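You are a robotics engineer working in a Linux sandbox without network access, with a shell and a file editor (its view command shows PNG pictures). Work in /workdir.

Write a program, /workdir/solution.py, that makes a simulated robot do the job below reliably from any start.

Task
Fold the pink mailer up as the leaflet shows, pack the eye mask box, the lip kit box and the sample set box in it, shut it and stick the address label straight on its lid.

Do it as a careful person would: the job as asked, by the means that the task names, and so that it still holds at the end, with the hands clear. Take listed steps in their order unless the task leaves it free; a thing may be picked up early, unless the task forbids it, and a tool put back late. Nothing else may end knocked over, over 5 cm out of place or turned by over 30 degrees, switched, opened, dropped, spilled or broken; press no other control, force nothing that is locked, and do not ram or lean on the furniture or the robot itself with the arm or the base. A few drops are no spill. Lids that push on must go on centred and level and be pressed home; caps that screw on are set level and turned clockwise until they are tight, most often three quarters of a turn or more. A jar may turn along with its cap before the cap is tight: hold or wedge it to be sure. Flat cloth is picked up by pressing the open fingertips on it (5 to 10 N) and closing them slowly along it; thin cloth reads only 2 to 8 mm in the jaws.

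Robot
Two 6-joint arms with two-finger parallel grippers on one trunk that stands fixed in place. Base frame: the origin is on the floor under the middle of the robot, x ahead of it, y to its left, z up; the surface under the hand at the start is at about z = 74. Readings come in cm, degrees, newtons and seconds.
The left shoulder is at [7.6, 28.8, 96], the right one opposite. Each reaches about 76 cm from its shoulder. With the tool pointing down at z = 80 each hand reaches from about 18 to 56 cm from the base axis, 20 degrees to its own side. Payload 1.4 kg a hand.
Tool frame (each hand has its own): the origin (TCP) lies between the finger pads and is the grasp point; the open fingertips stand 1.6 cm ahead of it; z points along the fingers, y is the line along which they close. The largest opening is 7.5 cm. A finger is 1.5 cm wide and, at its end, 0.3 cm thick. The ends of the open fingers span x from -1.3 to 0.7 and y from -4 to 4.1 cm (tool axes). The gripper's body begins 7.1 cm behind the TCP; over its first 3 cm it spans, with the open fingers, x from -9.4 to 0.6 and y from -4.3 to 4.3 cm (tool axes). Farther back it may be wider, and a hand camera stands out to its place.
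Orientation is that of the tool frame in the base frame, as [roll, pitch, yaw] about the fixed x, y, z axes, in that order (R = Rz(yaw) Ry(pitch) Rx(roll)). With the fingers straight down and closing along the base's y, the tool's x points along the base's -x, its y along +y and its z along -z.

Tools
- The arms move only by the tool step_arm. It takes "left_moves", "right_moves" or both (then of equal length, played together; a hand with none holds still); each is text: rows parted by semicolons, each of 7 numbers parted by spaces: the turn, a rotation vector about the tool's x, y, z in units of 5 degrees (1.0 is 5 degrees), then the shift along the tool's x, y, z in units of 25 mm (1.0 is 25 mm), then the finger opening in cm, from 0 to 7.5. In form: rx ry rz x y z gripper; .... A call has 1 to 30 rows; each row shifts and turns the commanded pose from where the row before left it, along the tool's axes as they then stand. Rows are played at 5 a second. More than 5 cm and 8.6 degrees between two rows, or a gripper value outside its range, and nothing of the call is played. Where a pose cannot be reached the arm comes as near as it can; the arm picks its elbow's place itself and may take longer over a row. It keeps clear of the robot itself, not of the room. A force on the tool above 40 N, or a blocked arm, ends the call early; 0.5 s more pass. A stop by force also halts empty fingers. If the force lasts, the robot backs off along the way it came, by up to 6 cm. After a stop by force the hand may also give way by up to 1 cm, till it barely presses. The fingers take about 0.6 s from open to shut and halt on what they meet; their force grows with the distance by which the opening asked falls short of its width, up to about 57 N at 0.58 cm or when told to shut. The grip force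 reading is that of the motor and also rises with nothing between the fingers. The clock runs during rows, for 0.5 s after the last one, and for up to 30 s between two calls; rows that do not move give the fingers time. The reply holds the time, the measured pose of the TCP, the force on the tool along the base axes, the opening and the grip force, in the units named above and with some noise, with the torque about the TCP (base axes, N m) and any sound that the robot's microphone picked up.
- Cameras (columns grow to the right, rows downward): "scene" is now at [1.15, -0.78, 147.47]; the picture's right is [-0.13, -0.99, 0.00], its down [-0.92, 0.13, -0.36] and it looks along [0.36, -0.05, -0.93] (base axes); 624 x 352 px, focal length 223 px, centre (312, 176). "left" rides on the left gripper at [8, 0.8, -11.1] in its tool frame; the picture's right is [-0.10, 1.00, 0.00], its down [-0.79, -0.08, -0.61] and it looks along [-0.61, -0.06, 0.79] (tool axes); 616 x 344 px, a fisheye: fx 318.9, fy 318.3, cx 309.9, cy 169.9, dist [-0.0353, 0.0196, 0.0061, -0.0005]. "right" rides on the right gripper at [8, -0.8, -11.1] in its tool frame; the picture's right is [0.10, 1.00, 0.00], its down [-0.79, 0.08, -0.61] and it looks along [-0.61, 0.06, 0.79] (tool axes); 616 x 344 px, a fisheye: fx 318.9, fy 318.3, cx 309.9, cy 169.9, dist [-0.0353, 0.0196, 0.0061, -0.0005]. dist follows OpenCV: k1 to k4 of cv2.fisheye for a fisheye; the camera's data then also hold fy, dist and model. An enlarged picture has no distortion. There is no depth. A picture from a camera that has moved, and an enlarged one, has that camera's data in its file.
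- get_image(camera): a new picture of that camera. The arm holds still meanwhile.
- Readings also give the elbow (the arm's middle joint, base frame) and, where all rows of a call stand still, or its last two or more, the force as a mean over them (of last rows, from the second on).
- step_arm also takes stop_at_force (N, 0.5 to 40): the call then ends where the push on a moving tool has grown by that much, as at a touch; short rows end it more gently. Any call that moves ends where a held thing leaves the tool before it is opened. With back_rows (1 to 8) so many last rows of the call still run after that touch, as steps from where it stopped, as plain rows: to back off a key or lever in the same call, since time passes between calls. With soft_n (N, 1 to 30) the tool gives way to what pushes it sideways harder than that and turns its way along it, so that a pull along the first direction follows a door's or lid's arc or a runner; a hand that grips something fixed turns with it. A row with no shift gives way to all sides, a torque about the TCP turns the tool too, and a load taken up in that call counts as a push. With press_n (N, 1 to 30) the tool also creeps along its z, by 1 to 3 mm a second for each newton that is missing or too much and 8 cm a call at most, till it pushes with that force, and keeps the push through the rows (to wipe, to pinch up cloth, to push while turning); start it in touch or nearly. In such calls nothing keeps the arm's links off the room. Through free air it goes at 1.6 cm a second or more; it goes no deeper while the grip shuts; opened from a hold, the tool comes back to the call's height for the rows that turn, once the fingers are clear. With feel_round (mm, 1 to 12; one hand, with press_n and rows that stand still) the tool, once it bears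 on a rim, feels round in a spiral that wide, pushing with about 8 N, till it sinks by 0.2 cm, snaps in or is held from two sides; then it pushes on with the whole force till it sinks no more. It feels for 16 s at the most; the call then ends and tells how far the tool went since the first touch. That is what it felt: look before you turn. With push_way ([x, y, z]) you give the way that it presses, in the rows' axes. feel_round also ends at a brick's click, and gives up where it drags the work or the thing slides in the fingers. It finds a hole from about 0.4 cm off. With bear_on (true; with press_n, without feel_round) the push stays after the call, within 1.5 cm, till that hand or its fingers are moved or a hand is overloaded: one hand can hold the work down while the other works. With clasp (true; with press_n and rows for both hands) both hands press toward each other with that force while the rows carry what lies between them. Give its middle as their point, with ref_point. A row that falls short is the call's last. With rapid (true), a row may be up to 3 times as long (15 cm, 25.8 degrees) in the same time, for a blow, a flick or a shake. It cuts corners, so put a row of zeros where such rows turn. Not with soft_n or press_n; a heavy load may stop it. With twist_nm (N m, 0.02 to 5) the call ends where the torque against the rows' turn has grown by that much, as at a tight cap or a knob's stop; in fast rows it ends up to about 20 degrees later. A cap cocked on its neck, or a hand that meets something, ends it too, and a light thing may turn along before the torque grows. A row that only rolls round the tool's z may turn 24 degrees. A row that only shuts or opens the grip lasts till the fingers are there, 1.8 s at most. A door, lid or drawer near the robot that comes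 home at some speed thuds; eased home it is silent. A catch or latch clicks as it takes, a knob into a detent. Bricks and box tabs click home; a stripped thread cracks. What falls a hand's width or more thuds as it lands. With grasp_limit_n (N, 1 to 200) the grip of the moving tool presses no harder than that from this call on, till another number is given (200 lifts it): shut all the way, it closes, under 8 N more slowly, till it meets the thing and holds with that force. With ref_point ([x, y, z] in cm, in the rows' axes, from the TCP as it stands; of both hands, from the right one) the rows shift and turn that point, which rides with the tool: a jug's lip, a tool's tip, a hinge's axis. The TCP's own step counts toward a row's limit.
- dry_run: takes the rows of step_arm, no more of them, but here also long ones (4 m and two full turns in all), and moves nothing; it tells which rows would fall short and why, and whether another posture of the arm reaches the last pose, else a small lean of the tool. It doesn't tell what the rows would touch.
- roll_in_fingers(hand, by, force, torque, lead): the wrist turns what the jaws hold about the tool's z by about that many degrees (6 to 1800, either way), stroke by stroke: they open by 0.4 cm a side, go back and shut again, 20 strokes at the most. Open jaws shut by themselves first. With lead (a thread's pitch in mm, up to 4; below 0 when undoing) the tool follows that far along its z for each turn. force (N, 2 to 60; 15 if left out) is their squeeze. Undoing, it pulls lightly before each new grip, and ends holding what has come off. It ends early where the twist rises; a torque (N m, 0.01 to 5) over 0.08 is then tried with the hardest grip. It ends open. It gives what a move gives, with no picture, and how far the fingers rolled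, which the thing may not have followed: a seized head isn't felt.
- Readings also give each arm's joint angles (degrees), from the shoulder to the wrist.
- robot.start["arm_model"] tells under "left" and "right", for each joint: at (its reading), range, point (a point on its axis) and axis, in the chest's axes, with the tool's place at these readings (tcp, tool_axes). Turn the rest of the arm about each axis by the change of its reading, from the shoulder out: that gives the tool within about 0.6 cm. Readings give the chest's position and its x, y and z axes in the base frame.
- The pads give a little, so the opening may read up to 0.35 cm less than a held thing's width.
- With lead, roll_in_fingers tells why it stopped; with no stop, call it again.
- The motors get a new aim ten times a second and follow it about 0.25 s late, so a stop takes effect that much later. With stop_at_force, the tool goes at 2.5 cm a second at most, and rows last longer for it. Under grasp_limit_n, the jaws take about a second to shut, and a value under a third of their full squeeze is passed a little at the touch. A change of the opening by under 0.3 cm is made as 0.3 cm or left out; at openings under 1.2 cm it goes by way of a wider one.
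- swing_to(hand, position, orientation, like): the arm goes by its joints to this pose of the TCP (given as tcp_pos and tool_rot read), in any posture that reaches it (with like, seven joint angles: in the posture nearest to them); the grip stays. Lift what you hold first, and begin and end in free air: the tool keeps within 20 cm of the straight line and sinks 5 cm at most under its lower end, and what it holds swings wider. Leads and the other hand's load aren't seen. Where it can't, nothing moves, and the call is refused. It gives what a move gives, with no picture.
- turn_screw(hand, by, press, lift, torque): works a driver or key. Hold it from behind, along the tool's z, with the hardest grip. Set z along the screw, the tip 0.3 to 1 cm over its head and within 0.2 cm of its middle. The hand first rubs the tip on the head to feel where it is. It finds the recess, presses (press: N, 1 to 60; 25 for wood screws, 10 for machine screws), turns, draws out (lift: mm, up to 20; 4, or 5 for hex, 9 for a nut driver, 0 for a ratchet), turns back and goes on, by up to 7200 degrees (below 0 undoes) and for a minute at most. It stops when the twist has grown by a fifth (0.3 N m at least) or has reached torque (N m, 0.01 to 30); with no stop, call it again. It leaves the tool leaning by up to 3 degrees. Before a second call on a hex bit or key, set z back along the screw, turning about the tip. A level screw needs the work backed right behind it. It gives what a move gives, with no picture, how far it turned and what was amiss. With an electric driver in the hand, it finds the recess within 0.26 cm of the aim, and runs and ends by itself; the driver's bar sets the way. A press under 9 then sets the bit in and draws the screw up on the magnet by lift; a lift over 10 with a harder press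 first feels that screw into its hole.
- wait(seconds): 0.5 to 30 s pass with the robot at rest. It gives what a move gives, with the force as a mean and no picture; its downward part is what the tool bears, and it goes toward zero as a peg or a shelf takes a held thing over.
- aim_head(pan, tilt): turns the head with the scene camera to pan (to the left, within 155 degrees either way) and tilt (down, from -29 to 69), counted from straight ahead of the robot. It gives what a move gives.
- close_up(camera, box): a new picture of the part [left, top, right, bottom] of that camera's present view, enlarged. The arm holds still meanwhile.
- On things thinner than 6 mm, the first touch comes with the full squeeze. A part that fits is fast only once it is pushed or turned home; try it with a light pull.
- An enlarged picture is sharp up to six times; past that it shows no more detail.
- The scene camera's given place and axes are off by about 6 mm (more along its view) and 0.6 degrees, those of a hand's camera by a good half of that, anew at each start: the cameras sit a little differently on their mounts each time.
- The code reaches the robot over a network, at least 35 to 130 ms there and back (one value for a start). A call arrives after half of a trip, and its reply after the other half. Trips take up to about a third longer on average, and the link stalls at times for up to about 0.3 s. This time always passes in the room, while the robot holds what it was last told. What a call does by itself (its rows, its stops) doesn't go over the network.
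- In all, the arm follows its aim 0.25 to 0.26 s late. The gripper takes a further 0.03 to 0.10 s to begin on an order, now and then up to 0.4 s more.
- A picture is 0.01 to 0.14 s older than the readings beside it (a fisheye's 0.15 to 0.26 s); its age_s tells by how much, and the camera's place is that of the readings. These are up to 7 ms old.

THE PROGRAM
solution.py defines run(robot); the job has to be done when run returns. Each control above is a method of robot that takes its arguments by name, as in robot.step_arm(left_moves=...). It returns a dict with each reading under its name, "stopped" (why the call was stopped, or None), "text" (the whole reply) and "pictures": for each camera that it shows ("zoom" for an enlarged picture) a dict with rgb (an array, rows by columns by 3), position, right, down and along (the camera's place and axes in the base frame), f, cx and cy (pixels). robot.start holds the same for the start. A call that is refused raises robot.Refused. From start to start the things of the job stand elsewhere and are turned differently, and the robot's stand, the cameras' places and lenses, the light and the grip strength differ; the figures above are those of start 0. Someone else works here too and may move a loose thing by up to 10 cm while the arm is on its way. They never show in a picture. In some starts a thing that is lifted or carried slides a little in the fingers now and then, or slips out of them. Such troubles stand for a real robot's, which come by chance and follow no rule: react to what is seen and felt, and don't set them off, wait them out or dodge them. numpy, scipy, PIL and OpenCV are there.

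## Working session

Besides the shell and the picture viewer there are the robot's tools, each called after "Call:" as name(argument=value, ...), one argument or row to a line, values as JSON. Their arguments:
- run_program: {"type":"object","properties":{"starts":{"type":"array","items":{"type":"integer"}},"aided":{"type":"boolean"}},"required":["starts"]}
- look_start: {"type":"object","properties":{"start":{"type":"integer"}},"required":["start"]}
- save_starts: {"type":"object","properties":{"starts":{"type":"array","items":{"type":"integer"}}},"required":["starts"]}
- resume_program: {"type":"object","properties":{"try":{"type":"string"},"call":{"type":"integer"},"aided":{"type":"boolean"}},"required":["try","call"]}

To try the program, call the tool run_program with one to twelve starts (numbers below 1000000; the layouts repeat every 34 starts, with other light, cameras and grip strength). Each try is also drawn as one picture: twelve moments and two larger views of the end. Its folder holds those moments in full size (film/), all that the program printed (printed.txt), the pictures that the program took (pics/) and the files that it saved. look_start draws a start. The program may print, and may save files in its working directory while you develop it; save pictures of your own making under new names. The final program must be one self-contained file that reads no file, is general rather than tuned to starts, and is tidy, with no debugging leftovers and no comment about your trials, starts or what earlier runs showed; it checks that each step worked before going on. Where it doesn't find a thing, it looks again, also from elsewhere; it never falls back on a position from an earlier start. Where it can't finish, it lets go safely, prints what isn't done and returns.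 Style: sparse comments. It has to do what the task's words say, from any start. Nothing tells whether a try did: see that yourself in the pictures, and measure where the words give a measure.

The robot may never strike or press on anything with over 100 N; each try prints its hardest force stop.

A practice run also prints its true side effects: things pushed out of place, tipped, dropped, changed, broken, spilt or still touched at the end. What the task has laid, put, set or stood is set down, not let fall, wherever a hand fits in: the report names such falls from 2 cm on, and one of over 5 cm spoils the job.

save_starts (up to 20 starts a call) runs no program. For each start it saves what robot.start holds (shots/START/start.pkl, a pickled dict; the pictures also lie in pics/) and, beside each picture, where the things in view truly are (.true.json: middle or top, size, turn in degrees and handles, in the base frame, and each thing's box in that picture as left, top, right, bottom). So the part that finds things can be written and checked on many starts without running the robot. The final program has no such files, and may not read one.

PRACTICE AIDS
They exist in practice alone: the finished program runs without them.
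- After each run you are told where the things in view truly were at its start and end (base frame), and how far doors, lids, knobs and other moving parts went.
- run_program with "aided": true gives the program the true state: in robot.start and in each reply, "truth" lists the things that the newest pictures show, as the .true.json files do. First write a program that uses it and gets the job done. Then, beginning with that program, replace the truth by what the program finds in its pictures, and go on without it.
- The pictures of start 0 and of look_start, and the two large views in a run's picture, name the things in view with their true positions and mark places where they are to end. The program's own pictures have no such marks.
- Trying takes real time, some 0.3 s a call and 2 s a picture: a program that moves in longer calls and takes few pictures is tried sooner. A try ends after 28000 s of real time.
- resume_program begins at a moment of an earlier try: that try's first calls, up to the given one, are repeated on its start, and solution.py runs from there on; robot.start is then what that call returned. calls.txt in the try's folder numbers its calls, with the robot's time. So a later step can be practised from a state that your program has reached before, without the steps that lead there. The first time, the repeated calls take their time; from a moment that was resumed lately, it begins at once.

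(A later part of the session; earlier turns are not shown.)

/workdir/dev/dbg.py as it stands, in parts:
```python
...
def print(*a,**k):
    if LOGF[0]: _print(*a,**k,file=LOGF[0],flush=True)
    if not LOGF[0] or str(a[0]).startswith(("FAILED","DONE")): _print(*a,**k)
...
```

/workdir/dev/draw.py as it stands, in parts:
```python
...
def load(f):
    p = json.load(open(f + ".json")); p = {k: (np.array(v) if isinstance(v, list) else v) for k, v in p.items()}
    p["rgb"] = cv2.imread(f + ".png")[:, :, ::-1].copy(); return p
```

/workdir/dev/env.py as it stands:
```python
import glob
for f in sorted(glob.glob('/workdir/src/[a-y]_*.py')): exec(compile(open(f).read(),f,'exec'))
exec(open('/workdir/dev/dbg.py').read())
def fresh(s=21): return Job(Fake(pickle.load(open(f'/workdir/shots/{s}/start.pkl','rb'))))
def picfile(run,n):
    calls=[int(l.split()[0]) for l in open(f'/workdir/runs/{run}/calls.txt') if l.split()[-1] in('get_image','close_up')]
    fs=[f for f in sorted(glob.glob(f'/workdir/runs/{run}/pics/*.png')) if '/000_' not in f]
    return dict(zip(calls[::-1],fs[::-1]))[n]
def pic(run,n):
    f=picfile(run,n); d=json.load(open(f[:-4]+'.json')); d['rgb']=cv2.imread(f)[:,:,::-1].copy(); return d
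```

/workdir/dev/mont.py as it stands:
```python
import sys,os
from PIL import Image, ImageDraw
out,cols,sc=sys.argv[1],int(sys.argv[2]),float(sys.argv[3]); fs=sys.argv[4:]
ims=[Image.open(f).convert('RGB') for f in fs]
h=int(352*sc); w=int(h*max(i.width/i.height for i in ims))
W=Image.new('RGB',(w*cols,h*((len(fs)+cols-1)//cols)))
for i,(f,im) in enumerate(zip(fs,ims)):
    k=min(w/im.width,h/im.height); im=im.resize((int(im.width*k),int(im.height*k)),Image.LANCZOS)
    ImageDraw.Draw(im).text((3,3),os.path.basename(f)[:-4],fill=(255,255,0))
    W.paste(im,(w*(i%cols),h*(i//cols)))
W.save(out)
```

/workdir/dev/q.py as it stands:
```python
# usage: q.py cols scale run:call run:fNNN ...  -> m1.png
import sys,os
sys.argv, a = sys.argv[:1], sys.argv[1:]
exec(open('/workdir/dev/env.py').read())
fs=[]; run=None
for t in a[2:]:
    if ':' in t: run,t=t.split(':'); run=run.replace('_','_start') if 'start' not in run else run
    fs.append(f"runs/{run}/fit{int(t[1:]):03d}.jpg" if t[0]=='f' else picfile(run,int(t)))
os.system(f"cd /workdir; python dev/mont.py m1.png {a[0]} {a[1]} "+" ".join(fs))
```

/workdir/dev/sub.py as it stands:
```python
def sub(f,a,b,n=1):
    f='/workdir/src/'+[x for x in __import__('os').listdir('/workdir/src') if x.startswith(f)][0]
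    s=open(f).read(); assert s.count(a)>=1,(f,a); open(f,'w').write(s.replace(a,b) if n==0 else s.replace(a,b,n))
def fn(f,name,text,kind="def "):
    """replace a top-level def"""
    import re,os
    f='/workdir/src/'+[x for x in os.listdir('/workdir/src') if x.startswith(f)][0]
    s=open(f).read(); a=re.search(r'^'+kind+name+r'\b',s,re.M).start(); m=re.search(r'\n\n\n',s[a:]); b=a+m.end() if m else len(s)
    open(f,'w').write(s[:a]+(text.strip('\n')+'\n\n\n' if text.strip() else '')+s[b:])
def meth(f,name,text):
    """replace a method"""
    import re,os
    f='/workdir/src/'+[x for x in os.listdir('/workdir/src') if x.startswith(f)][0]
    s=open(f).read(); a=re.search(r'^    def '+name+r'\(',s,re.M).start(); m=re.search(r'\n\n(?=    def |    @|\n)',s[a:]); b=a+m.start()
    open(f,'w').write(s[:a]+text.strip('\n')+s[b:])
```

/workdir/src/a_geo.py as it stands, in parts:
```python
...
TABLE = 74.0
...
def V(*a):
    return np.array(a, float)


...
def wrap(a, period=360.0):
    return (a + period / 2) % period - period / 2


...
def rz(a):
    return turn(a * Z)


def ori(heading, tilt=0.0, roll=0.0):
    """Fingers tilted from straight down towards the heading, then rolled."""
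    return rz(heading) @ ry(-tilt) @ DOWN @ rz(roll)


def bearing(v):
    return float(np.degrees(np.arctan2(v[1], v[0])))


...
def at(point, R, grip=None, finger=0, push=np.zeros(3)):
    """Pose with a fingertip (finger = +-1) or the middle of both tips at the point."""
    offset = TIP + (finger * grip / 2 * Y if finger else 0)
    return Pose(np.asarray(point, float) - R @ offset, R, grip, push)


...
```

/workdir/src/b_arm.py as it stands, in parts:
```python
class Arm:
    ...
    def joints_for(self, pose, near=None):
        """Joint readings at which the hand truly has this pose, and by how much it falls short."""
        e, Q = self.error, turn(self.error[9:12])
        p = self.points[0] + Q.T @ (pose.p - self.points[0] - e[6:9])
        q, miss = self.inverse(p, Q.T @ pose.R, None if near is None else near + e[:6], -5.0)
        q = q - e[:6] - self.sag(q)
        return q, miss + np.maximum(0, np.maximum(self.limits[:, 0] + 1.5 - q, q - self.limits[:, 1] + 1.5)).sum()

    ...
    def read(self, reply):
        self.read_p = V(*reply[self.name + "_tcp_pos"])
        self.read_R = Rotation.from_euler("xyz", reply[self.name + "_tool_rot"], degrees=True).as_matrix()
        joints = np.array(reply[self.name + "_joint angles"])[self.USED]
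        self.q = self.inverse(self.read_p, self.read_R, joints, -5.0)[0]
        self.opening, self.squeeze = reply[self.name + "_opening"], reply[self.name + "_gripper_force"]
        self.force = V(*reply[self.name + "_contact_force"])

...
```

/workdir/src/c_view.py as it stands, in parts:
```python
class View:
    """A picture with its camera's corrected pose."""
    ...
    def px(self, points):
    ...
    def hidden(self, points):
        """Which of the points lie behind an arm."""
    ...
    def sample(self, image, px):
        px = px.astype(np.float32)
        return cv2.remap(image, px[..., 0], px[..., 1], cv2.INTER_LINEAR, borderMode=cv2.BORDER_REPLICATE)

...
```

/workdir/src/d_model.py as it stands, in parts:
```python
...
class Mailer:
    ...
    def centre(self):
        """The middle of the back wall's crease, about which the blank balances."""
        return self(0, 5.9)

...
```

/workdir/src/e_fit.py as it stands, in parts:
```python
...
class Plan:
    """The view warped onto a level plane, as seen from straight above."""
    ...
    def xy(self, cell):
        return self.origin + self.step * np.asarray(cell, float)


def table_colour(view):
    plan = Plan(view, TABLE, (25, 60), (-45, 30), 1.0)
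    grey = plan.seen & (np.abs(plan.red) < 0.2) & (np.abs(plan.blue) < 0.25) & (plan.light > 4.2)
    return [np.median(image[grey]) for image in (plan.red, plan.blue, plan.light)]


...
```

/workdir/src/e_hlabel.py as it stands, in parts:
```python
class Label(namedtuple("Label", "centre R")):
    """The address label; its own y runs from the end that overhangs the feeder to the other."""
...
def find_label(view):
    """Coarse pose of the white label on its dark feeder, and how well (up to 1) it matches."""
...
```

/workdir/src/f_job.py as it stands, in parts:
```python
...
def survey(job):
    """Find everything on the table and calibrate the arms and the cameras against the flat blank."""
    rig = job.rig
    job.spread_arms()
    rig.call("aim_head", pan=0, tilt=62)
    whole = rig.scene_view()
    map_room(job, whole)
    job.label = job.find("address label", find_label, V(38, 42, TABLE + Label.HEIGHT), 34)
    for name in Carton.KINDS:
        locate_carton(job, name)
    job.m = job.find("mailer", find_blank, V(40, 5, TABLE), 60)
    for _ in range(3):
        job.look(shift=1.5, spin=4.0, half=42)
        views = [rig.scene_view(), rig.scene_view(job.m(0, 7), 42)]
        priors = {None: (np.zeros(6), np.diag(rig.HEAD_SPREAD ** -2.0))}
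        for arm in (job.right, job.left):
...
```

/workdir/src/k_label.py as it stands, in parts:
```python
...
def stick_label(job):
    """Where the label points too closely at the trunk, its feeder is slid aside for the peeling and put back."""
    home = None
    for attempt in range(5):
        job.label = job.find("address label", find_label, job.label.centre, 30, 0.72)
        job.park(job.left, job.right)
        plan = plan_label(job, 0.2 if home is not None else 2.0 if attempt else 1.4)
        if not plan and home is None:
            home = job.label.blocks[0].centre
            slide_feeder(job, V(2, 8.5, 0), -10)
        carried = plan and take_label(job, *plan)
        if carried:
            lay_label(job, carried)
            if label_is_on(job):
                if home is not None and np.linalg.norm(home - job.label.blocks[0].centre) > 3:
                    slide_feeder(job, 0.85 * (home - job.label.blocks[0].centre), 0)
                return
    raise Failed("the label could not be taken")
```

View /workdir/m1.png

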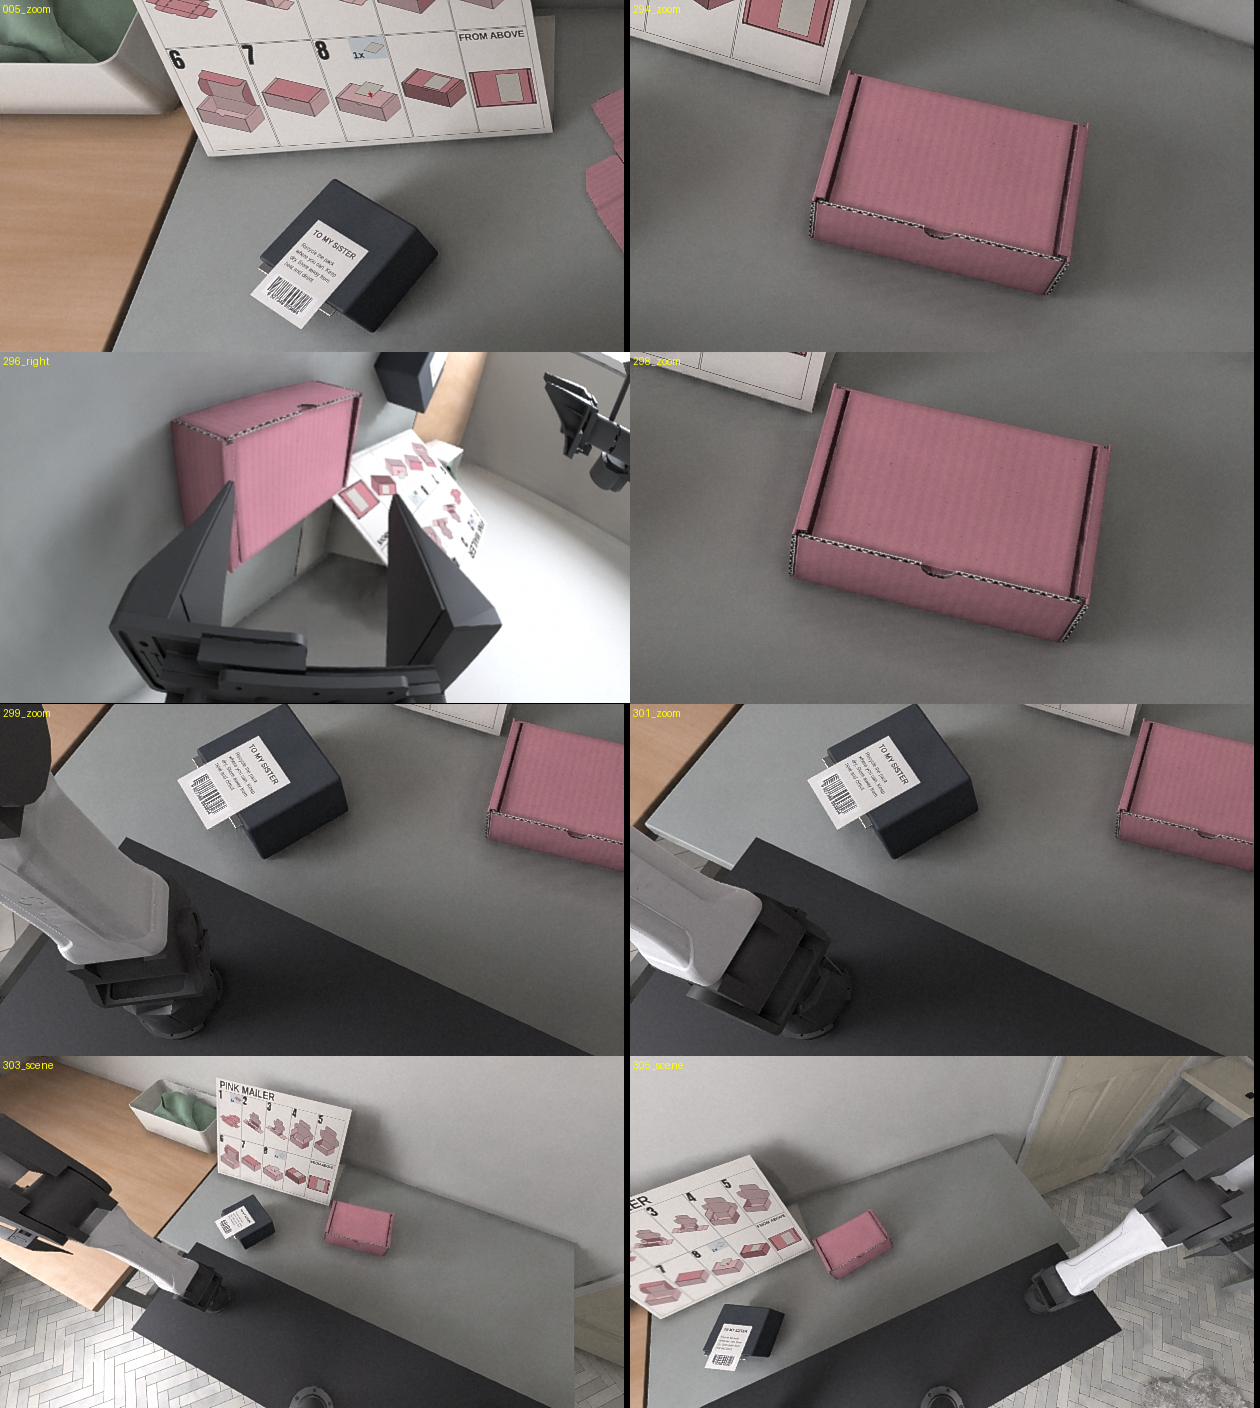

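```bash
cd /workdir && grep -n -A14 "^def table_colour" src/*.py | cut -d- -f3- ; grep -n -A22 "^class Plan" src/*.py | cut -d- -f3-; ls shots | wc -l; ls shots | tr '\n' ' '; ls shots/21 shots/21/pics; cat > /tmp/t2.py <<'EOF'
exec(open('/workdir/dev/env.py').read())
job=fresh(21)
for arm in (job.left,job.right): arm.q=arm.joints_for(at(V(4,58*arm.side,98),ori(95*arm.side)))[0]
for n in (4,8,259,261,263,265,267):
    v=View(pic('111_start130',n),job.rig); l,s=find_label(v); 
    print(n,l.centre,round(bearing(l.R[:,0])),round(s,2),table_colour(v)[2],[v.sample(v.light,v.px(p)[None,None])[0,0].round(2) for p in (l(3,4),l(4.6,4),l(-4.6,4),l(0,7),l(-8,4))])
EOF
python /tmp/t2.py
```

```text
src/e_fit.py:166:def table_colour(view):
    plan = Plan(view, TABLE, (25, 60), (-45, 30), 1.0)
    grey = plan.seen & (np.abs(plan.red) < 0.2) & (np.abs(plan.blue) < 0.25) & (plan.light > 4.2)
    return [np.median(image[grey]) for image in (plan.red, plan.blue, plan.light)]


def pinkness(view):
    """1 where the picture shows pink card, -1 where it shows something else and 0 where it is too dark to tell."""
    red, blue, light = table_colour(view)
    pink = (view.red - red > 0.2) & (view.red - red < 0.9) & (view.blue - blue > -0.08)
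    return np.where(pink, 1, np.where(view.light > light - 0.5, -1, 0)).astype(np.float32)


def find_blank(view):
    """Coarse pose of the flat blank and the share of it that shows pink."""
src/e_fit.py:151:class Plan:
    """The view warped onto a level plane, as seen from straight above."""

    def __init__(self, view, z, x_range, y_range, step):
        xs, ys = np.arange(*x_range, step), np.arange(*y_range, step)
        self.origin, self.step = V(xs[0], ys[0]), step
        self.points = np.stack([*np.meshgrid(xs, ys), np.full((len(ys), len(xs)), z)], -1)
        self.seen = view.sees(self.points, 1)
        px = view.px(self.points)
        self.red, self.blue, self.light = (view.sample(image, px) for image in (view.red, view.blue, view.light))

    def xy(self, cell):
        return self.origin + self.step * np.asarray(cell, float)


def table_colour(view):
    plan = Plan(view, TABLE, (25, 60), (-45, 30), 1.0)
    grey = plan.seen & (np.abs(plan.red) < 0.2) & (np.abs(plan.blue) < 0.25) & (plan.light > 4.2)
    return [np.median(image[grey]) for image in (plan.red, plan.blue, plan.light)]


def pinkness(view):
    """1 where the picture shows pink card, -1 where it shows something else and 0 where it is too dark to tell."""
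34
0 1 10 11 12 13 14 15 16 17 18 19 2 20 21 22 23 24 25 26 27 28 29 3 30 31 32 33 4 5 6 7 8 9 shots/21:
pics
start.pkl

shots/21/pics:
000_left.json
000_left.png
000_left.true.json
000_right.json
000_right.png
000_right.true.json
000_scene.json
000_scene.png
000_scene.true.json
4 [28.  38.4 81.5] 170 0.52 4.7114 [np.float32(4.2), np.float32(4.44), np.float32(4.21), np.float32(3.45), np.float32(4.5)]
8 [20.8 26.4 81.5] 70 0.61 4.784276 [np.float32(4.85), np.float32(4.92), np.float32(3.87), np.float32(4.06), np.float32(3.75)]
259 [20.8 26.4 81.5] 70 0.64 4.702679 [np.float32(4.75), np.float32(4.83), np.float32(3.81), np.float32(4.0), np.float32(3.63)]
261 [20.8 26.4 81.5] 70 0.64 4.6492023 [np.float32(4.76), np.float32(4.82), np.float32(3.79), np.float32(3.97), np.float32(3.68)]
263 [20.8 24.4 81.5] 75 0.61 4.7729034 [np.float32(4.77), np.float32(4.81), np.float32(3.82), np.float32(3.94), np.float32(3.73)]
265 [20.8 26.4 81.5] 70 0.61 4.7622013 [np.float32(4.87), np.float32(4.92), np.float32(3.9), np.float32(4.06), np.float32(3.79)]
267 [20.4 27.2 81.5] 65 0.6 4.7627535 [np.float32(4.91), np.float32(4.95), np.float32(3.88), np.float32(4.09), np.float32(3.78)]
```

```bash
cd /workdir && cat >> /tmp/t2.py <<'EOF'
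view=View(pic('111_start130',4),job.rig)
plan = Plan(view, TABLE + Label.HEIGHT, (2, 72), (12, 78), 0.4)
light = table_colour(view)[2]
bright = cv2.morphologyEx(plan.light, cv2.MORPH_CLOSE, np.ones((3, 3), np.uint8))
seen_ = plan.seen & ~view.hidden(plan.points)
contrast = bright - cv2.medianBlur(np.uint8(40 * bright), 51) / 40
white = np.float32(np.clip(contrast / 0.15, 0.5, 1) * (seen_ & (bright > light - 0.3)))
dark = np.float32(seen_ & (plan.light < light - 0.5))
cv2.imwrite('m1.png',cv2.resize(np.hstack([np.exp(plan.light),255*white,255*dark]).astype(np.uint8),None,fx=2.4,fy=2.4))
EOF
python /tmp/t2.py >/dev/null
```

```text
(no output)
```

View /workdir/m1.png

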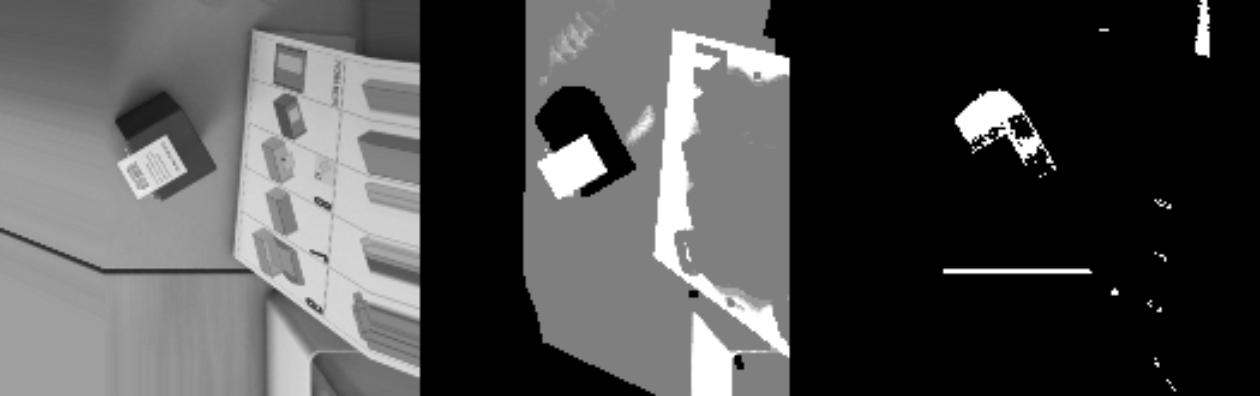

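```bash
cd /workdir && cat > /tmp/ed.py <<'EOF'
exec(open('/workdir/dev/sub.py').read())
fn('e_h','find_label','''
def find_label(view):
    """Coarse pose of the evenly white label on its evenly dark feeder, and how well (up to 1) it matches."""
    plan = Plan(view, TABLE + Label.HEIGHT, (2, 72), (12, 78), 0.4)
    blank = cv2.morphologyEx(plan.light, cv2.MORPH_CLOSE, cv2.getStructuringElement(cv2.MORPH_ELLIPSE, (7, 7)))
    seen = np.float32(plan.seen & ~view.hidden(plan.points))
    grid = np.stack(np.meshgrid(*[np.arange(-11.2, 11.3, 0.4)] * 2), -1)

    def mean(image, shape):
        return cv2.matchTemplate(image, np.float32(shape / shape.sum()), cv2.TM_CCORR)

    def shade(image, shape):
        level = mean(image, shape)
        return level, np.sqrt(np.abs(mean(image ** 2, shape) - level ** 2))

    best = (-np.inf,)
    for yaw in range(-180, 180, 5):
        own = grid @ rz(yaw)[:2, :2]
        beyond = (np.abs(own) - Label.HALF).max(-1)
        white, stains = shade(blank, beyond < -0.3)
        dark, glints = shade(plan.light, (beyond > 0.4) & (np.abs(own - (0, 3.55)).max(-1) < 5.6))
        beside = mean(plan.light, (np.abs(np.abs(own[..., 0]) - 7.3) < 0.7) & (np.abs(own[..., 1] - 3.5) < 5))
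        match = (white - dark - stains - glints) / np.maximum(white - dark, 0.7) * mean(seen, beyond < 0)
        _, score, _, cell = cv2.minMaxLoc(match * np.clip(1 + beside - dark, 0.7, 1))
        best = max(best, (score, *(plan.xy(cell) + 11.2), yaw))
    return Label(V(*best[1:3], TABLE + Label.HEIGHT), rz(best[3])), best[0]
''')
EOF
python /tmp/ed.py; cat > dev/find_set.py <<'EOF'
exec(open('/workdir/dev/env.py').read())
import re,os,sys
from multiprocessing import Pool
cv2.setNumThreads(1)
job=fresh(21)
for arm in (job.left,job.right): arm.q=arm.joints_for(at(V(4,58*arm.side,98),ori(95*arm.side)))[0]
TR={}
for s in range(34):
    TR[s]={}
    for f in glob.glob(f'shots/{s}/pics/*.true.json'):
        d=json.load(open(f))
        for t in (d['things'] if isinstance(d,dict) else d): TR[s][t['name']]=t
RUNS={}
for d in sorted(glob.glob('runs/*_start*')):
    n,s=map(int,re.findall(r'\d+',d))
    if not os.path.exists(d+'/calls.txt'): continue
    c=[l.split()[-1] for l in open(d+'/calls.txt')]
    if c[:4]==['step_arm','aim_head','get_image','close_up']:
        try: picfile(d[5:],3); RUNS[s]=d[5:]
        except KeyError: pass
EOF
cat > /tmp/t3.py <<'EOF'
exec(open('/workdir/dev/find_set.py').read())
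def one(s):
    t=TR[s%34].get('address label'); out=[]
    for n in (3,4):
        v=View(pic(RUNS[s],n),job.rig); l,sc=find_label(v)
        out+=[sc,np.linalg.norm(l.centre[:2]-t['centre'][:2]) if t else -1,abs(wrap(bearing(l.R[:,0])-t['yaw'])) if t else -1]
    return [s]+out
R=np.array(Pool(8).map(one,sorted(RUNS)))
print(len(R),os.cpu_count()); print(np.percentile(R[:,1:],(0,5,50,95,100),axis=0)); print(R[np.argsort(R[:,4])[:6]]); print(R[np.argsort(-R[:,6])[:4]]); print(R[np.argsort(R[:,1])[:4]])
for n in (8,259,261,263,265,267):
    l,s=find_label(View(pic('111_start130',n),job.rig)); print(n,l.centre,round(bearing(l.R[:,0])),round(s,2))
EOF
time python /tmp/t3.py
```

```text
53 2
[[  0.65   0.22   0.     0.58   0.22   0.  ]
 [  0.84   0.28   0.     0.87   0.28   0.  ]
 [  0.88   0.76   1.     0.92   0.76   1.  ]
 [  0.92   1.71   3.     0.94   1.74   3.  ]
 [  0.93   1.92 178.     0.95   2.15   5.  ]]
[[102.     0.65   0.45 178.     0.58   0.45   2.  ]
 [104.     0.78   0.99   3.     0.85   0.99   3.  ]
 [114.     0.86   0.76   2.     0.86   0.76   2.  ]
 [126.     0.85   1.9    2.     0.88   1.9    2.  ]
 [ 26.     0.86   1.32   3.     0.88   1.32   3.  ]
 [111.     0.85   0.71   0.     0.89   0.71   0.  ]]
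[[100.     0.93   0.82   0.     0.92   0.82   5.  ]
 [ 10.     0.87   0.61   3.     0.93   0.61   3.  ]
 [ 71.     0.89   0.41   3.     0.91   0.41   3.  ]
 [ 26.     0.86   1.32   3.     0.88   1.32   3.  ]]
[[102.     0.65   0.45 178.     0.58   0.45   2.  ]
 [104.     0.78   0.99   3.     0.85   0.99   3.  ]
 [115.     0.83   0.81   1.     0.92   0.81   1.  ]
 [129.     0.84   0.63   1.     0.91   0.63   1.  ]]
8 [27.2 39.6 81.5] -120 0.87
259 [27.2 39.6 81.5] -120 0.88
261 [27.2 39.6 81.5] -120 0.91
263 [27.2 39.6 81.5] -120 0.87
265 [27.2 39.6 81.5] -120 0.91
267 [27.2 39.6 81.5] -120 0.89
real	0m13.720s
user	0m25.104s
sys	0m0.315s
```

```bash
cd /workdir && cat > /tmp/t4.py <<'EOF'
exec(open('/workdir/dev/find_set.py').read())
rows=[]
for s in sorted(RUNS):
    v=View(pic(RUNS[s],4),job.rig); l,sc=find_label(v)
    f=lambda im,ps: np.array([v.sample(im,v.px(l(*p))[None,None])[0,0] for p in ps])
    W=[(3,-1),(-3,-1),(0,4.3)];D=[(4.7,1),(4.7,6),(0,7),(-4.7,6),(-4.7,1)];B=[(7.3,3),(-7.3,3),(0,11),(0,-6)]
    rows.append([s,sc,f(v.light,W).max(),*f(v.light,D),*f(v.light,B),(f(v.blue-v.red,D).mean()-f(v.blue-v.red,W).mean())])
R=np.array(rows); print(R[np.argsort(R[:,1])[:4]]); print(np.percentile(R[:,2]-R[:,3:8].mean(1),(0,5,25,50,100)),np.percentile(R[:,-1],(0,5,50,100)))
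print(RUNS[102],RUNS[104])
EOF
python /tmp/t4.py; python dev/q.py 2 1 106_102:4 106_104:4
```

```text
[[102.     0.58   5.52   4.28   4.38   4.34   4.39   4.42   3.82   5.13   5.11   5.09   0.16]
 [104.     0.85   5.54   4.33   4.3    4.32   4.38   4.39   3.84   5.13   5.05   4.55   0.15]
 [114.     0.86   5.38   4.19   4.22   4.22   4.21   4.21   3.64   4.94   4.92   5.33   0.15]
 [126.     0.88   5.24   3.99   4.04   4.03   4.09   4.1    3.66   4.74   4.59   3.68   0.15]]
[1.06 1.13 1.16 1.17 1.24] [0.07 0.1  0.14 0.16]
106_start102 106_start104
```

View /workdir/m1.png

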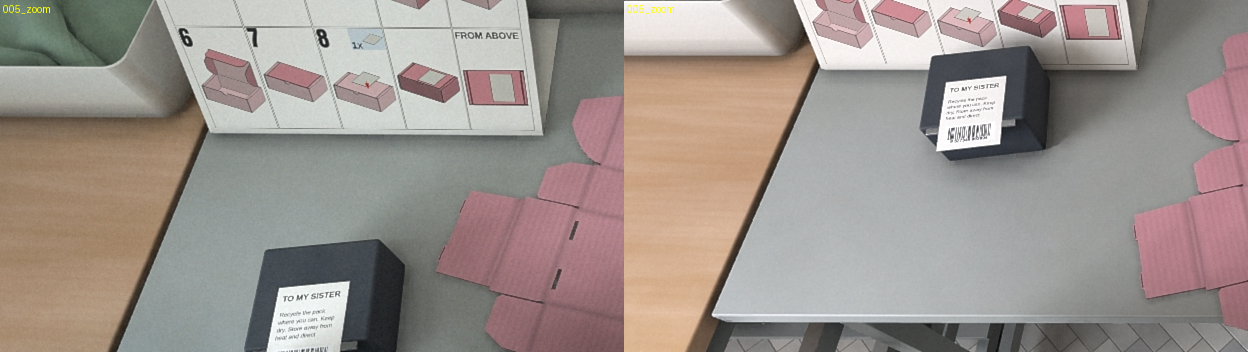

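```bash
cd /workdir && cat > /tmp/ed.py <<'EOF'
exec(open('/workdir/dev/sub.py').read())
sub('e_h','''(white - dark - stains - glints) / np.maximum(white - dark, 0.7) * mean(seen, beyond < 0)''','''(np.minimum(white - dark, 1) - stains - glints) * mean(np.float32(plan.seen), beyond < 0)''')
sub('e_h','''    seen = np.float32(plan.seen & ~view.hidden(plan.points))
''','')
sub('f_j','V(38, 42, TABLE + Label.HEIGHT), 34)','V(34, 42, TABLE + Label.HEIGHT), 42, 0.72)')
EOF
python /tmp/ed.py; python /tmp/t3.py; cat > /tmp/t5.py <<'EOF'
exec(open('/workdir/dev/find_set.py').read())
def one(s):
    out=[s]
    for n in (3,0):
        p=pic(RUNS[s],3) if n else pickle.load(open(f'shots/{s%34}/start.pkl','rb'))['pictures']['scene']
        v=View(p,job.rig); l,sc=find_label(v); t=TR[s%34]['address label']
        if n:
            p['rgb']=np.ascontiguousarray(p['rgb']); q=np.int32(v.px(np.array([l(a*8,b*9+2) for a,b in ((1,1),(1,-1),(-1,-1),(-1,1))]))); cv2.fillPoly(p['rgb'],[q],(130,130,130))
            out+=[find_label(View(p,job.rig))[1]]
        else: out+=[sc,np.linalg.norm(l.centre[:2]-t['centre'][:2]),abs(wrap(bearing(l.R[:,0])-t['yaw']))]
    return out
R=np.array(Pool(2).map(one,sorted(RUNS)))
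print("false",np.percentile(R[:,1],(0,50,95,100))); bad=(R[:,3]>2.5)|(R[:,4]>8); print("start pics wrong",R[bad][:,[0,2,3,4]]); print("right",np.sort(R[~bad,2])[:10])
print(sorted(tuple(TR[s]['address label']['centre'][:2]) for s in range(34))[:3])
EOF
python /tmp/t5.py
```

```text
53 2
[[  0.6    0.22   0.     0.57   0.22   0.  ]
 [  0.8    0.28   0.     0.86   0.28   0.  ]
 [  0.87   0.76   1.     0.91   0.76   1.  ]
 [  0.91   1.71   3.     0.93   1.74   3.  ]
 [  0.93   1.92 178.     0.95   2.15   5.  ]]
[[102.     0.6    0.45 178.     0.57   0.45   2.  ]
 [104.     0.75   0.99   3.     0.83   0.99   3.  ]
 [114.     0.85   0.76   2.     0.85   0.76   2.  ]
 [126.     0.85   1.9    2.     0.86   1.9    2.  ]
 [ 26.     0.84   1.32   3.     0.86   1.32   3.  ]
 [111.     0.83   0.71   0.     0.88   0.71   0.  ]]
[[100.     0.91   0.82   0.     0.9    0.82   5.  ]
 [ 10.     0.87   0.61   3.     0.92   0.61   3.  ]
 [ 71.     0.87   0.41   3.     0.89   0.41   3.  ]
 [ 26.     0.84   1.32   3.     0.86   1.32   3.  ]]
[[102.     0.6    0.45 178.     0.57   0.45   2.  ]
 [129.     0.75   0.63   1.     0.91   0.63   1.  ]
 [104.     0.75   0.99   3.     0.83   0.99   3.  ]
 [115.     0.83   0.81   1.     0.91   0.81   1.  ]]
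8 [27.2 39.6 81.5] -120 0.86
259 [27.2 39.6 81.5] -120 0.87
261 [27.2 39.6 81.5] -120 0.89
263 [27.2 39.6 81.5] -120 0.86
265 [27.2 39.6 81.5] -120 0.9
267 [27.2 39.6 81.5] -120 0.88
false [0.13 0.19 0.25 0.35]
start pics wrong [[ 21.     0.29   0.63 174.  ]
 [ 24.     0.41  23.35 153.  ]
 [ 25.     0.44  24.8   70.  ]
 [ 26.     0.25  27.08  88.  ]
 [ 30.     0.3   35.     9.  ]
 [ 62.     0.26  32.04 140.  ]
 [ 63.     0.34  30.3   26.  ]
 [ 65.     0.35  35.72 138.  ]
 [100.     0.27  30.42 125.  ]
 [104.     0.3   22.17 137.  ]
 [109.     0.39  28.03 155.  ]
 [110.     0.28  28.3  121.  ]
 [111.     0.45  32.7  125.  ]
 [114.     0.36  13.54 152.  ]
 [119.     0.49  12.4   81.  ]
 [123.     0.29   0.63 174.  ]
 [126.     0.41  23.35 153.  ]
 [127.     0.44  24.8   70.  ]
 [128.     0.25  27.08  88.  ]
 [130.     0.26  32.04 140.  ]
 [131.     0.34  30.3   26.  ]
 [132.     0.3   35.     9.  ]
 [133.     0.35  35.72 138.  ]
 [134.     0.27  30.42 125.  ]]
right [0.26 0.26 0.42 0.5  0.5  0.69 0.69 0.72 0.72 0.82]
[(21.4, 38.8), (23.9, 45.1), (25.1, 46.1)]
```

```bash
cd /workdir && cat > /tmp/t6.py <<'EOF'
exec(open('/workdir/dev/find_set.py').read())
ims=[]
print([ (s,RUNS[s]) for s in RUNS if s%34==0])
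for s in (102,129,104):
    view=View(pic(RUNS[s],3),job.rig)
    plan = Plan(view, TABLE + Label.HEIGHT, (2, 72), (12, 78), 0.4)
    blank = cv2.morphologyEx(plan.light, cv2.MORPH_CLOSE, cv2.getStructuringElement(cv2.MORPH_ELLIPSE, (7, 7)))
    ims.append(np.vstack([np.exp(plan.light)[35:125],np.exp(blank)[35:125]])-6)
cv2.imwrite('m1.png',cv2.resize(np.hstack(ims).astype(np.uint8),None,fx=2.4,fy=2.4))
EOF
python /tmp/t6.py
```

```text
[(102, '106_start102')]
```

View /workdir/m1.png

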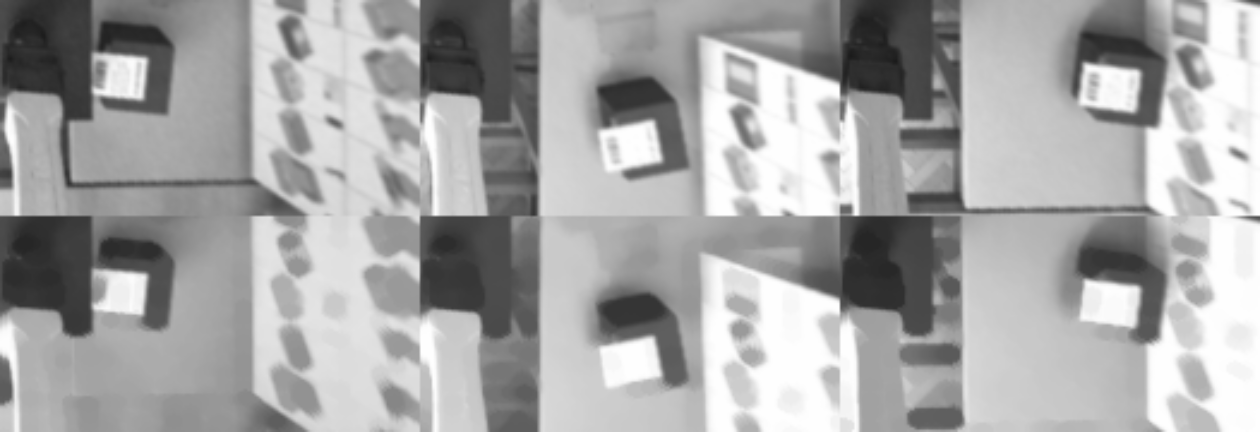

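```bash
cd /workdir && cat > /tmp/ed.py <<'EOF'
exec(open('/workdir/dev/sub.py').read())
sub('e_h','''        white, stains = shade(blank, beyond < -0.3)
''','''        # The trunk may hide the label's near end.
        white, stains = shade(blank, (beyond < -0.3) & (own[..., 1] > -3))
''')
EOF
python /tmp/ed.py; python /tmp/t3.py | head -20;  python /tmp/t5.py | head -14
```

```text
53 2
[[0.75 0.22 0.   0.59 0.22 0.  ]
 [0.81 0.28 0.   0.87 0.28 0.  ]
 [0.88 0.76 1.   0.91 0.76 1.  ]
 [0.91 1.71 3.   0.93 1.71 3.  ]
 [0.93 1.92 4.   0.95 2.15 3.  ]]
[[102.     0.75   0.45   2.     0.59   0.45   2.  ]
 [114.     0.86   0.76   2.     0.85   0.76   2.  ]
 [104.     0.79   0.99   3.     0.86   0.99   3.  ]
 [126.     0.85   1.9    2.     0.87   1.81   3.  ]
 [ 26.     0.85   1.32   3.     0.87   1.43   2.  ]
 [111.     0.84   0.71   0.     0.88   0.71   0.  ]]
[[ 10.     0.87   0.61   3.     0.92   0.61   3.  ]
 [112.     0.86   1.64   3.     0.91   1.64   3.  ]
 [104.     0.79   0.99   3.     0.86   0.99   3.  ]
 [ 71.     0.87   0.41   3.     0.89   0.41   3.  ]]
[[102.     0.75   0.45   2.     0.59   0.45   2.  ]
 [129.     0.75   0.63   1.     0.91   0.63   1.  ]
 [104.     0.79   0.99   3.     0.86   0.99   3.  ]
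 [115.     0.83   0.81   1.     0.91   0.81   1.  ]]
false [0.13 0.19 0.25 0.27]
start pics wrong [[ 21.     0.3    0.63 174.  ]
 [ 24.     0.42  23.35 153.  ]
 [ 25.     0.44  24.8   70.  ]
 [ 26.     0.26  16.97 107.  ]
 [ 30.     0.28  35.45   9.  ]
 [ 62.     0.29  32.43 150.  ]
 [ 63.     0.33  28.74  66.  ]
 [ 65.     0.35  35.72 138.  ]
 [100.     0.27  30.42 125.  ]
 [104.     0.33   1.92  93.  ]
 [109.     0.39  28.17 165.  ]
 [110.     0.27  28.3  121.  ]
 [111.     0.46  32.7  125.  ]
```

```bash
cd /workdir && cat > /tmp/ed.py <<'EOF'
exec(open('/workdir/dev/sub.py').read())
sub('f_j','Label.HEIGHT), 42, 0.72)','Label.HEIGHT), 42)')
sub('k_l','job.label.centre, 30, 0.72)','job.label.centre, 30)')
EOF
python /tmp/ed.py; for s in 124 131 134; do echo == $s; grep -n -B7 -m1 "swing_to" runs/111_start$s/calls.txt | cut -d- -f2- | tr '\n' ';'; grep swing_to runs/111_start$s/calls.txt | tr '\n' ';'; echo; done; cat src/e_gcartons.py; sed -n 178,250p src/e_fit.py
```

```text
== 124
141 346.9 s step_arm;142 348.4 s step_arm;143 349.8 s step_arm;144 351.8 s step_arm;145 352.9 s step_arm;146 354.6 s step_arm;147 356.6 s step_arm;148:148 357.5 s swing_to;148 357.5 s swing_to;167 389.9 s swing_to;247 571.5 s swing_to;250 580.1 s swing_to;
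== 131
70 134.6 s step_arm;71 141.2 s step_arm;72 142.2 s step_arm;73 167.8 s wait;74 171.2 s step_arm;75 175.2 s step_arm;76 175.3 s close_up;77:77 176.2 s swing_to;77 176.2 s swing_to;82 195.6 s swing_to;
== 134
77 184.8 s close_up;78 191.2 s step_arm;79 192.5 s step_arm;80 193.5 s step_arm;81 194.9 s step_arm;82 198.8 s step_arm;83 200.4 s step_arm;84:84 201.3 s swing_to;84 201.3 s swing_to;120 274.6 s swing_to;156 365.5 s swing_to;183 408.6 s swing_to;257 562.3 s swing_to;260 570.8 s swing_to;
class Carton(namedtuple("Carton", "name centre yaw")):
    """One of the boxes to pack; its yaw is that of its long side."""
    # size; colour as log red and log blue over green, beyond the table's; tolerance; least brightness
    KINDS = {"eye mask box": (V(9.2, 5.2, 1.6), V(-0.42, 0.01), V(0.25, 0.25), -0.9),
             "lip kit box": (V(8.2, 4.2, 1.7), V(0.9, 0.05), V(0.43, 0.3), -1.6),
             "sample set box": (V(7.0, 4.6, 1.7), V(0.065, -0.125), V(0.08, 0.07), -0.3)}

    @property
    def size(self):
        return self.KINDS[self.name][0]

    @property
    def block(self):
        return Block(self.centre, rz(self.yaw), self.size / 2)

    def points(self, shares):
        return self.centre + (np.asarray(shares) * self.size / 2) @ rz(self.yaw).T

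    def rim(self):
        return self.points([(a, b, 0) for a in np.linspace(-1, 1, 7) for b in np.linspace(-1, 1, 5)])


def match_carton(view, plan, like, name, base):
    """The carton's pose on a plan of how like it (-1 to 1) each spot is, and how well (up to 1) it matches."""
    size, like = Carton.KINDS[name][0], like.astype(np.float32)
    grid = np.stack(np.meshgrid(*[np.arange(-7.2, 7.3, 0.4)] * 2), -1)
    best = (-np.inf,)
    for yaw in range(0, 180, 9):
        beyond = (np.abs(grid @ rz(yaw)[:2, :2]) - size[:2] / 2).max(-1)
        inside, around = beyond < 0, np.abs(beyond - 1.6) < 0.5
        shape = np.float32(inside / inside.sum() - 0.5 * around / around.sum())
        _, score, _, cell = cv2.minMaxLoc(cv2.matchTemplate(like, shape, cv2.TM_CCORR))
        best = max(best, (score, *(plan.xy(cell) + 7.2), yaw))
    close = np.linalg.norm(plan.points[..., :2] - best[1:3], axis=-1) < 8
    points, like = plan.points[close], like[close]
    # The sides show too: a ray meets the carton if it does so at any depth.
    depths = points + (points - view.eye) * np.linspace(0, size[2], 4)[:, None, None] / (view.eye[2] - base - size[2])

    def outside(x):
        return (np.abs((depths[..., :2] - x[:2]) @ rz(10 * x[2])[:2, :2]) - size[:2] / 2).max(-1)

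    start = V(*best[1:3], best[3] / 10)
    x = minimize(lambda x: like @ np.tanh(outside(x).min(0) / 0.35), start, method="Nelder-Mead",
                 options=dict(initial_simplex=start + np.r_[[np.zeros(3)], 0.6 * np.eye(3)], xatol=0.02, fatol=0.1)).x
    inside, around = like[outside(x)[0] < -0.2] > 0, like[np.abs(outside(x).min(0) - 1) < 0.5] > 0
    share = inside.sum() / max(len(inside), 1) - around.sum() / max(len(around), 1)
    return Carton(name, V(*x[:2], base + size[2] / 2), 10 * x[2]), share


def find_carton(view, name, table):
    """Find a carton anywhere on the table by its colour."""
    size, colour, tolerance, darkest = Carton.KINDS[name]
    plan = Plan(view, TABLE + size[2], (8, 84), (-68, 30), 0.4)
    red, blue, light = table_colour(view)
    off = np.hypot((plan.red - red - colour[0]) / tolerance[0], (plan.blue - blue - colour[1]) / tolerance[1])
    like = np.clip(3 * (1 - off), -1, 1)
    like[plan.light - light < darkest] = -1
    like[~plan.seen | ((plan.light - light < -0.6) & (like < 0))] = 0
    like[(np.abs(plan.points - table.centre) > table.half + 0.5)[..., :2].any(-1)] = -1
    return match_carton(view, plan, like, name, TABLE)


def refit_carton(view, carton):
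    """Fit a carton near its known place, by whatever colour it has there against its surroundings."""
    base = carton.centre[2] - carton.size[2] / 2
    plan = Plan(view, base + carton.size[2], *[(c - 11, c + 11) for c in carton.centre[:2]], 0.4)
    colour = cv2.medianBlur(np.stack([plan.light, 4 * plan.red, 4 * plan.blue], -1), 3)
    beyond = (np.abs((plan.points - carton.centre) @ rz(carton.yaw)) - carton.size / 2)[..., :2].max(-1)
    parts = plan.seen & (beyond < -0.5), plan.seen & (np.abs(beyond - 2) < 0.8)
    if min(map(np.sum, parts)) < 30:
        return carton, 0.0
    own, ground = (np.median(colour[part], 0) for part in parts)
    contrast = np.linalg.norm(own - ground)
    if contrast < 0.15:
        return carton, 0.0
    along = (colour - ground) @ (own - ground) / contrast ** 2
    aside = np.linalg.norm(colour - ground - along[..., None] * (own - ground), axis=-1) / contrast
    like = np.clip(3 * (along - np.maximum(aside, 0.45)), -1, 1)
    like = cv2.morphologyEx(np.float32(like * plan.seen), cv2.MORPH_CLOSE, np.ones((3, 3), np.uint8))
    return match_carton(view, plan, like, carton.name, base)



def find_blank(view):
    """Coarse pose of the flat blank and the share of it that shows pink."""
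    plan = Plan(view, TABLE + CARD, (-10, 100), (-65, 70), 0.5)
    evidence = view.sample(pinkness(view), view.px(plan.points)) * plan.seen
    grid = np.stack(np.meshgrid(*[np.arange(-31, 31.1, 0.5)] * 2), -1)
    best = (-np.inf,)
    for yaw in range(-180, 180, 3):
        shape = (panel_at(grid @ rz(yaw)[:2, :2]) >= 0).astype(np.float32)
        _, score, _, cell = cv2.minMaxLoc(cv2.matchTemplate(evidence, shape, cv2.TM_CCORR))
        best = max(best, (score / shape.sum(), *(plan.xy(cell) + 31), yaw))
    return Mailer.lying(*best[1:]), best[0]


class Silhouette:
    """Rates a mailer by the pink that it covers (cm2) and by the corrugated cut edges that it runs along (cm)."""

    def __init__(self, view, m):
        self.view, depth = view, np.linalg.norm(m.centre - view.eye)
        evidence = cv2.resize(pinkness(view), None, fx=0.5, fy=0.5, interpolation=cv2.INTER_AREA)
        rays = view.rays(np.stack(np.meshgrid(*[np.arange(0, n, 8) + 4 for n in view.size]), -1))
        behind = cv2.resize(np.uint8(view.hidden(view.eye + 1.2 * depth * rays)), evidence.shape[::-1])
        self.evidence = np.where((behind > 0) & (evidence < 0), 0, evidence) * (2 * depth / view.pic["f"]) ** 2
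        grey, kernel = np.log(view.pic["rgb"].mean(-1, dtype=np.float32) + 20), np.ones((5, 5), np.uint8)
        dashes = [cv2.dilate(cv2.morphologyEx(grey, op, kernel), kernel[:3, :3])
                  for op in (cv2.MORPH_TOPHAT, cv2.MORPH_BLACKHAT)]
        self.dashes = cv2.GaussianBlur(np.clip(np.minimum(*dashes) / 0.15 - 0.4, 0, 1), (0, 0), 1.2)

    def cover(self, outlines):
        mask = np.zeros(self.evidence.shape, np.uint8)
        for outline in np.split(np.round(4 * self.view.px(outlines)).astype(np.int32), CORNERS[1:-1]):
            cv2.fillPoly(mask, [outline], 1, shift=3)
        return self.evidence[mask > 0].sum()

    def cuts(self, m, crease):
        edges = EDGES[(EDGES[:, 5] < 0) & CARRIES[NAMES.index(crease), EDGES[:, 0].astype(int)]]
        k, eye = edges[:, 0].astype(int), self.view.eye
        points = np.einsum("nij,nj->ni", m.Rs[k], np.c_[edges[:, 1:3], np.full(len(k), CARD / 2)]) + m.ts[k]
        facing = (np.einsum("nij,nj->ni", m.Rs[k, :, :2], edges[:, 3:5]) * (eye - points)).sum(1) > 15
        shown = facing & self.view.sees(points) & (m.first_hit(eye, points, k)[1] > 0.995)
        return 0.6 * self.view.sample(self.dashes, self.view.px(points)[None])[0] @ shown

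    def best_angle(self, m, crease, spread):
        """The mailer with that crease at its likeliest angle."""
        def score(change):
            bent = m.bent(**{crease: m[crease] + change})
            return 0.3 * self.cover(bent.outlines()) + 2 * self.cuts(bent, crease) - 0.4 * (change / spread) ** 2

        return m.bent(**{crease: m[crease] + max(np.linspace(-3.5, 3.5, 29) * spread, key=score)})

    def best_place(self, m):
        """The mailer shifted and turned on the table till it covers the pink best."""
        corners, x = m.outlines() - m.centre, np.zeros(3)
        for step, count in ((3.5, 3), (1.6, 2), (0.7, 2)):
            x = max(x + step * np.mgrid[[slice(-count, count + 1)] * 3].reshape(3, -1).T * (1, 1, 3.5),
                    key=lambda x: self.cover(m.centre + V(*x[:2], 0) + corners @ rz(x[2]).T))
        return m.placed(m.centre + V(*x[:2], 0), rz(x[2]) @ m.R)


def fit_creases(views, m, shift, spin, free, lift):
    """Fit the mailer, and again from where a scan in the first view puts its looser creases."""
    fit = fit_mailer(views, m, shift, spin, free, lift=lift)
    loose = [name for name in NAMES if free.get(name, 0) >= 4]
    if not loose:
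        return fit
    silhouette, m = Silhouette(views[0], m), Mailer(fit.mailer.R, fit.mailer.t, m.angles)
    for name in loose:
        m = silhouette.best_angle(m, name, free[name])
    return fit_mailer(views, m, shift, spin, {name: min(spread, 3) for name, spread in free.items()},
                      lift=lift, reaches=(1.2, 0.8, 0.5, 0.35))
```

Call:
save_starts(
  starts=[500,501,502,503,504,505,506,507,508,509,510,511,512,513,514,515,516,517,518,519],
)

```text
shots/500: start.pkl, pics/000_scene.true.json, pics/000_right.true.json, pics/000_left.true.json
shots/501: start.pkl, pics/000_scene.true.json, pics/000_right.true.json, pics/000_left.true.json
shots/502: start.pkl, pics/000_scene.true.json, pics/000_right.true.json, pics/000_left.true.json
shots/503: start.pkl, pics/000_scene.true.json, pics/000_right.true.json, pics/000_left.true.json
shots/504: start.pkl, pics/000_scene.true.json, pics/000_right.true.json, pics/000_left.true.json
shots/505: start.pkl, pics/000_scene.true.json, pics/000_right.true.json, pics/000_left.true.json
shots/506: start.pkl, pics/000_scene.true.json, pics/000_right.true.json, pics/000_left.true.json
shots/507: start.pkl, pics/000_scene.true.json, pics/000_right.true.json, pics/000_left.true.json
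shots/508: start.pkl, pics/000_scene.true.json, pics/000_right.true.json, pics/000_left.true.json
shots/509: start.pkl, pics/000_scene.true.json, pics/000_right.true.json, pics/000_left.true.json
shots/510: start.pkl, pics/000_scene.true.json, pics/000_right.true.json, pics/000_left.true.json
shots/511: start.pkl, pics/000_scene.true.json, pics/000_right.true.json, pics/000_left.true.json
shots/512: start.pkl, pics/000_scene.true.json, pics/000_right.true.json, pics/000_left.true.json
shots/513: start.pkl, pics/000_scene.true.json, pics/000_right.true.json, pics/000_left.true.json
shots/514: start.pkl, pics/000_scene.true.json, pics/000_right.true.json, pics/000_left.true.json
shots/515: start.pkl, pics/000_scene.true.json, pics/000_right.true.json, pics/000_left.true.json
shots/516: start.pkl, pics/000_scene.true.json, pics/000_right.true.json, pics/000_left.true.json
shots/517: start.pkl, pics/000_scene.true.json, pics/000_right.true.json, pics/000_left.true.json
shots/518: start.pkl, pics/000_scene.true.json, pics/000_right.true.json, pics/000_left.true.json
shots/519: start.pkl, pics/000_scene.true.json, pics/000_right.true.json, pics/000_left.true.json
```

Call:
save_starts(
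  starts=[520,521,522,523,524,525,526,527,528,529,530,531,532,533,534,535,536,537,538,539],
)

```text
shots/520: start.pkl, pics/000_scene.true.json, pics/000_right.true.json, pics/000_left.true.json
shots/521: start.pkl, pics/000_scene.true.json, pics/000_right.true.json, pics/000_left.true.json
shots/522: start.pkl, pics/000_scene.true.json, pics/000_right.true.json, pics/000_left.true.json
shots/523: start.pkl, pics/000_scene.true.json, pics/000_right.true.json, pics/000_left.true.json
shots/524: start.pkl, pics/000_scene.true.json, pics/000_right.true.json, pics/000_left.true.json
shots/525: start.pkl, pics/000_scene.true.json, pics/000_right.true.json, pics/000_left.true.json
shots/526: start.pkl, pics/000_scene.true.json, pics/000_right.true.json, pics/000_left.true.json
shots/527: start.pkl, pics/000_scene.true.json, pics/000_right.true.json, pics/000_left.true.json
shots/528: start.pkl, pics/000_scene.true.json, pics/000_right.true.json, pics/000_left.true.json
shots/529: start.pkl, pics/000_scene.true.json, pics/000_right.true.json, pics/000_left.true.json
shots/530: start.pkl, pics/000_scene.true.json, pics/000_right.true.json, pics/000_left.true.json
shots/531: start.pkl, pics/000_scene.true.json, pics/000_right.true.json, pics/000_left.true.json
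shots/532: start.pkl, pics/000_scene.true.json, pics/000_right.true.json, pics/000_left.true.json
shots/533: start.pkl, pics/000_scene.true.json, pics/000_right.true.json, pics/000_left.true.json
shots/534: start.pkl, pics/000_scene.true.json, pics/000_right.true.json, pics/000_left.true.json
shots/535: start.pkl, pics/000_scene.true.json, pics/000_right.true.json, pics/000_left.true.json
shots/536: start.pkl, pics/000_scene.true.json, pics/000_right.true.json, pics/000_left.true.json
shots/537: start.pkl, pics/000_scene.true.json, pics/000_right.true.json, pics/000_left.true.json
shots/538: start.pkl, pics/000_scene.true.json, pics/000_right.true.json, pics/000_left.true.json
shots/539: start.pkl, pics/000_scene.true.json, pics/000_right.true.json, pics/000_left.true.json
```

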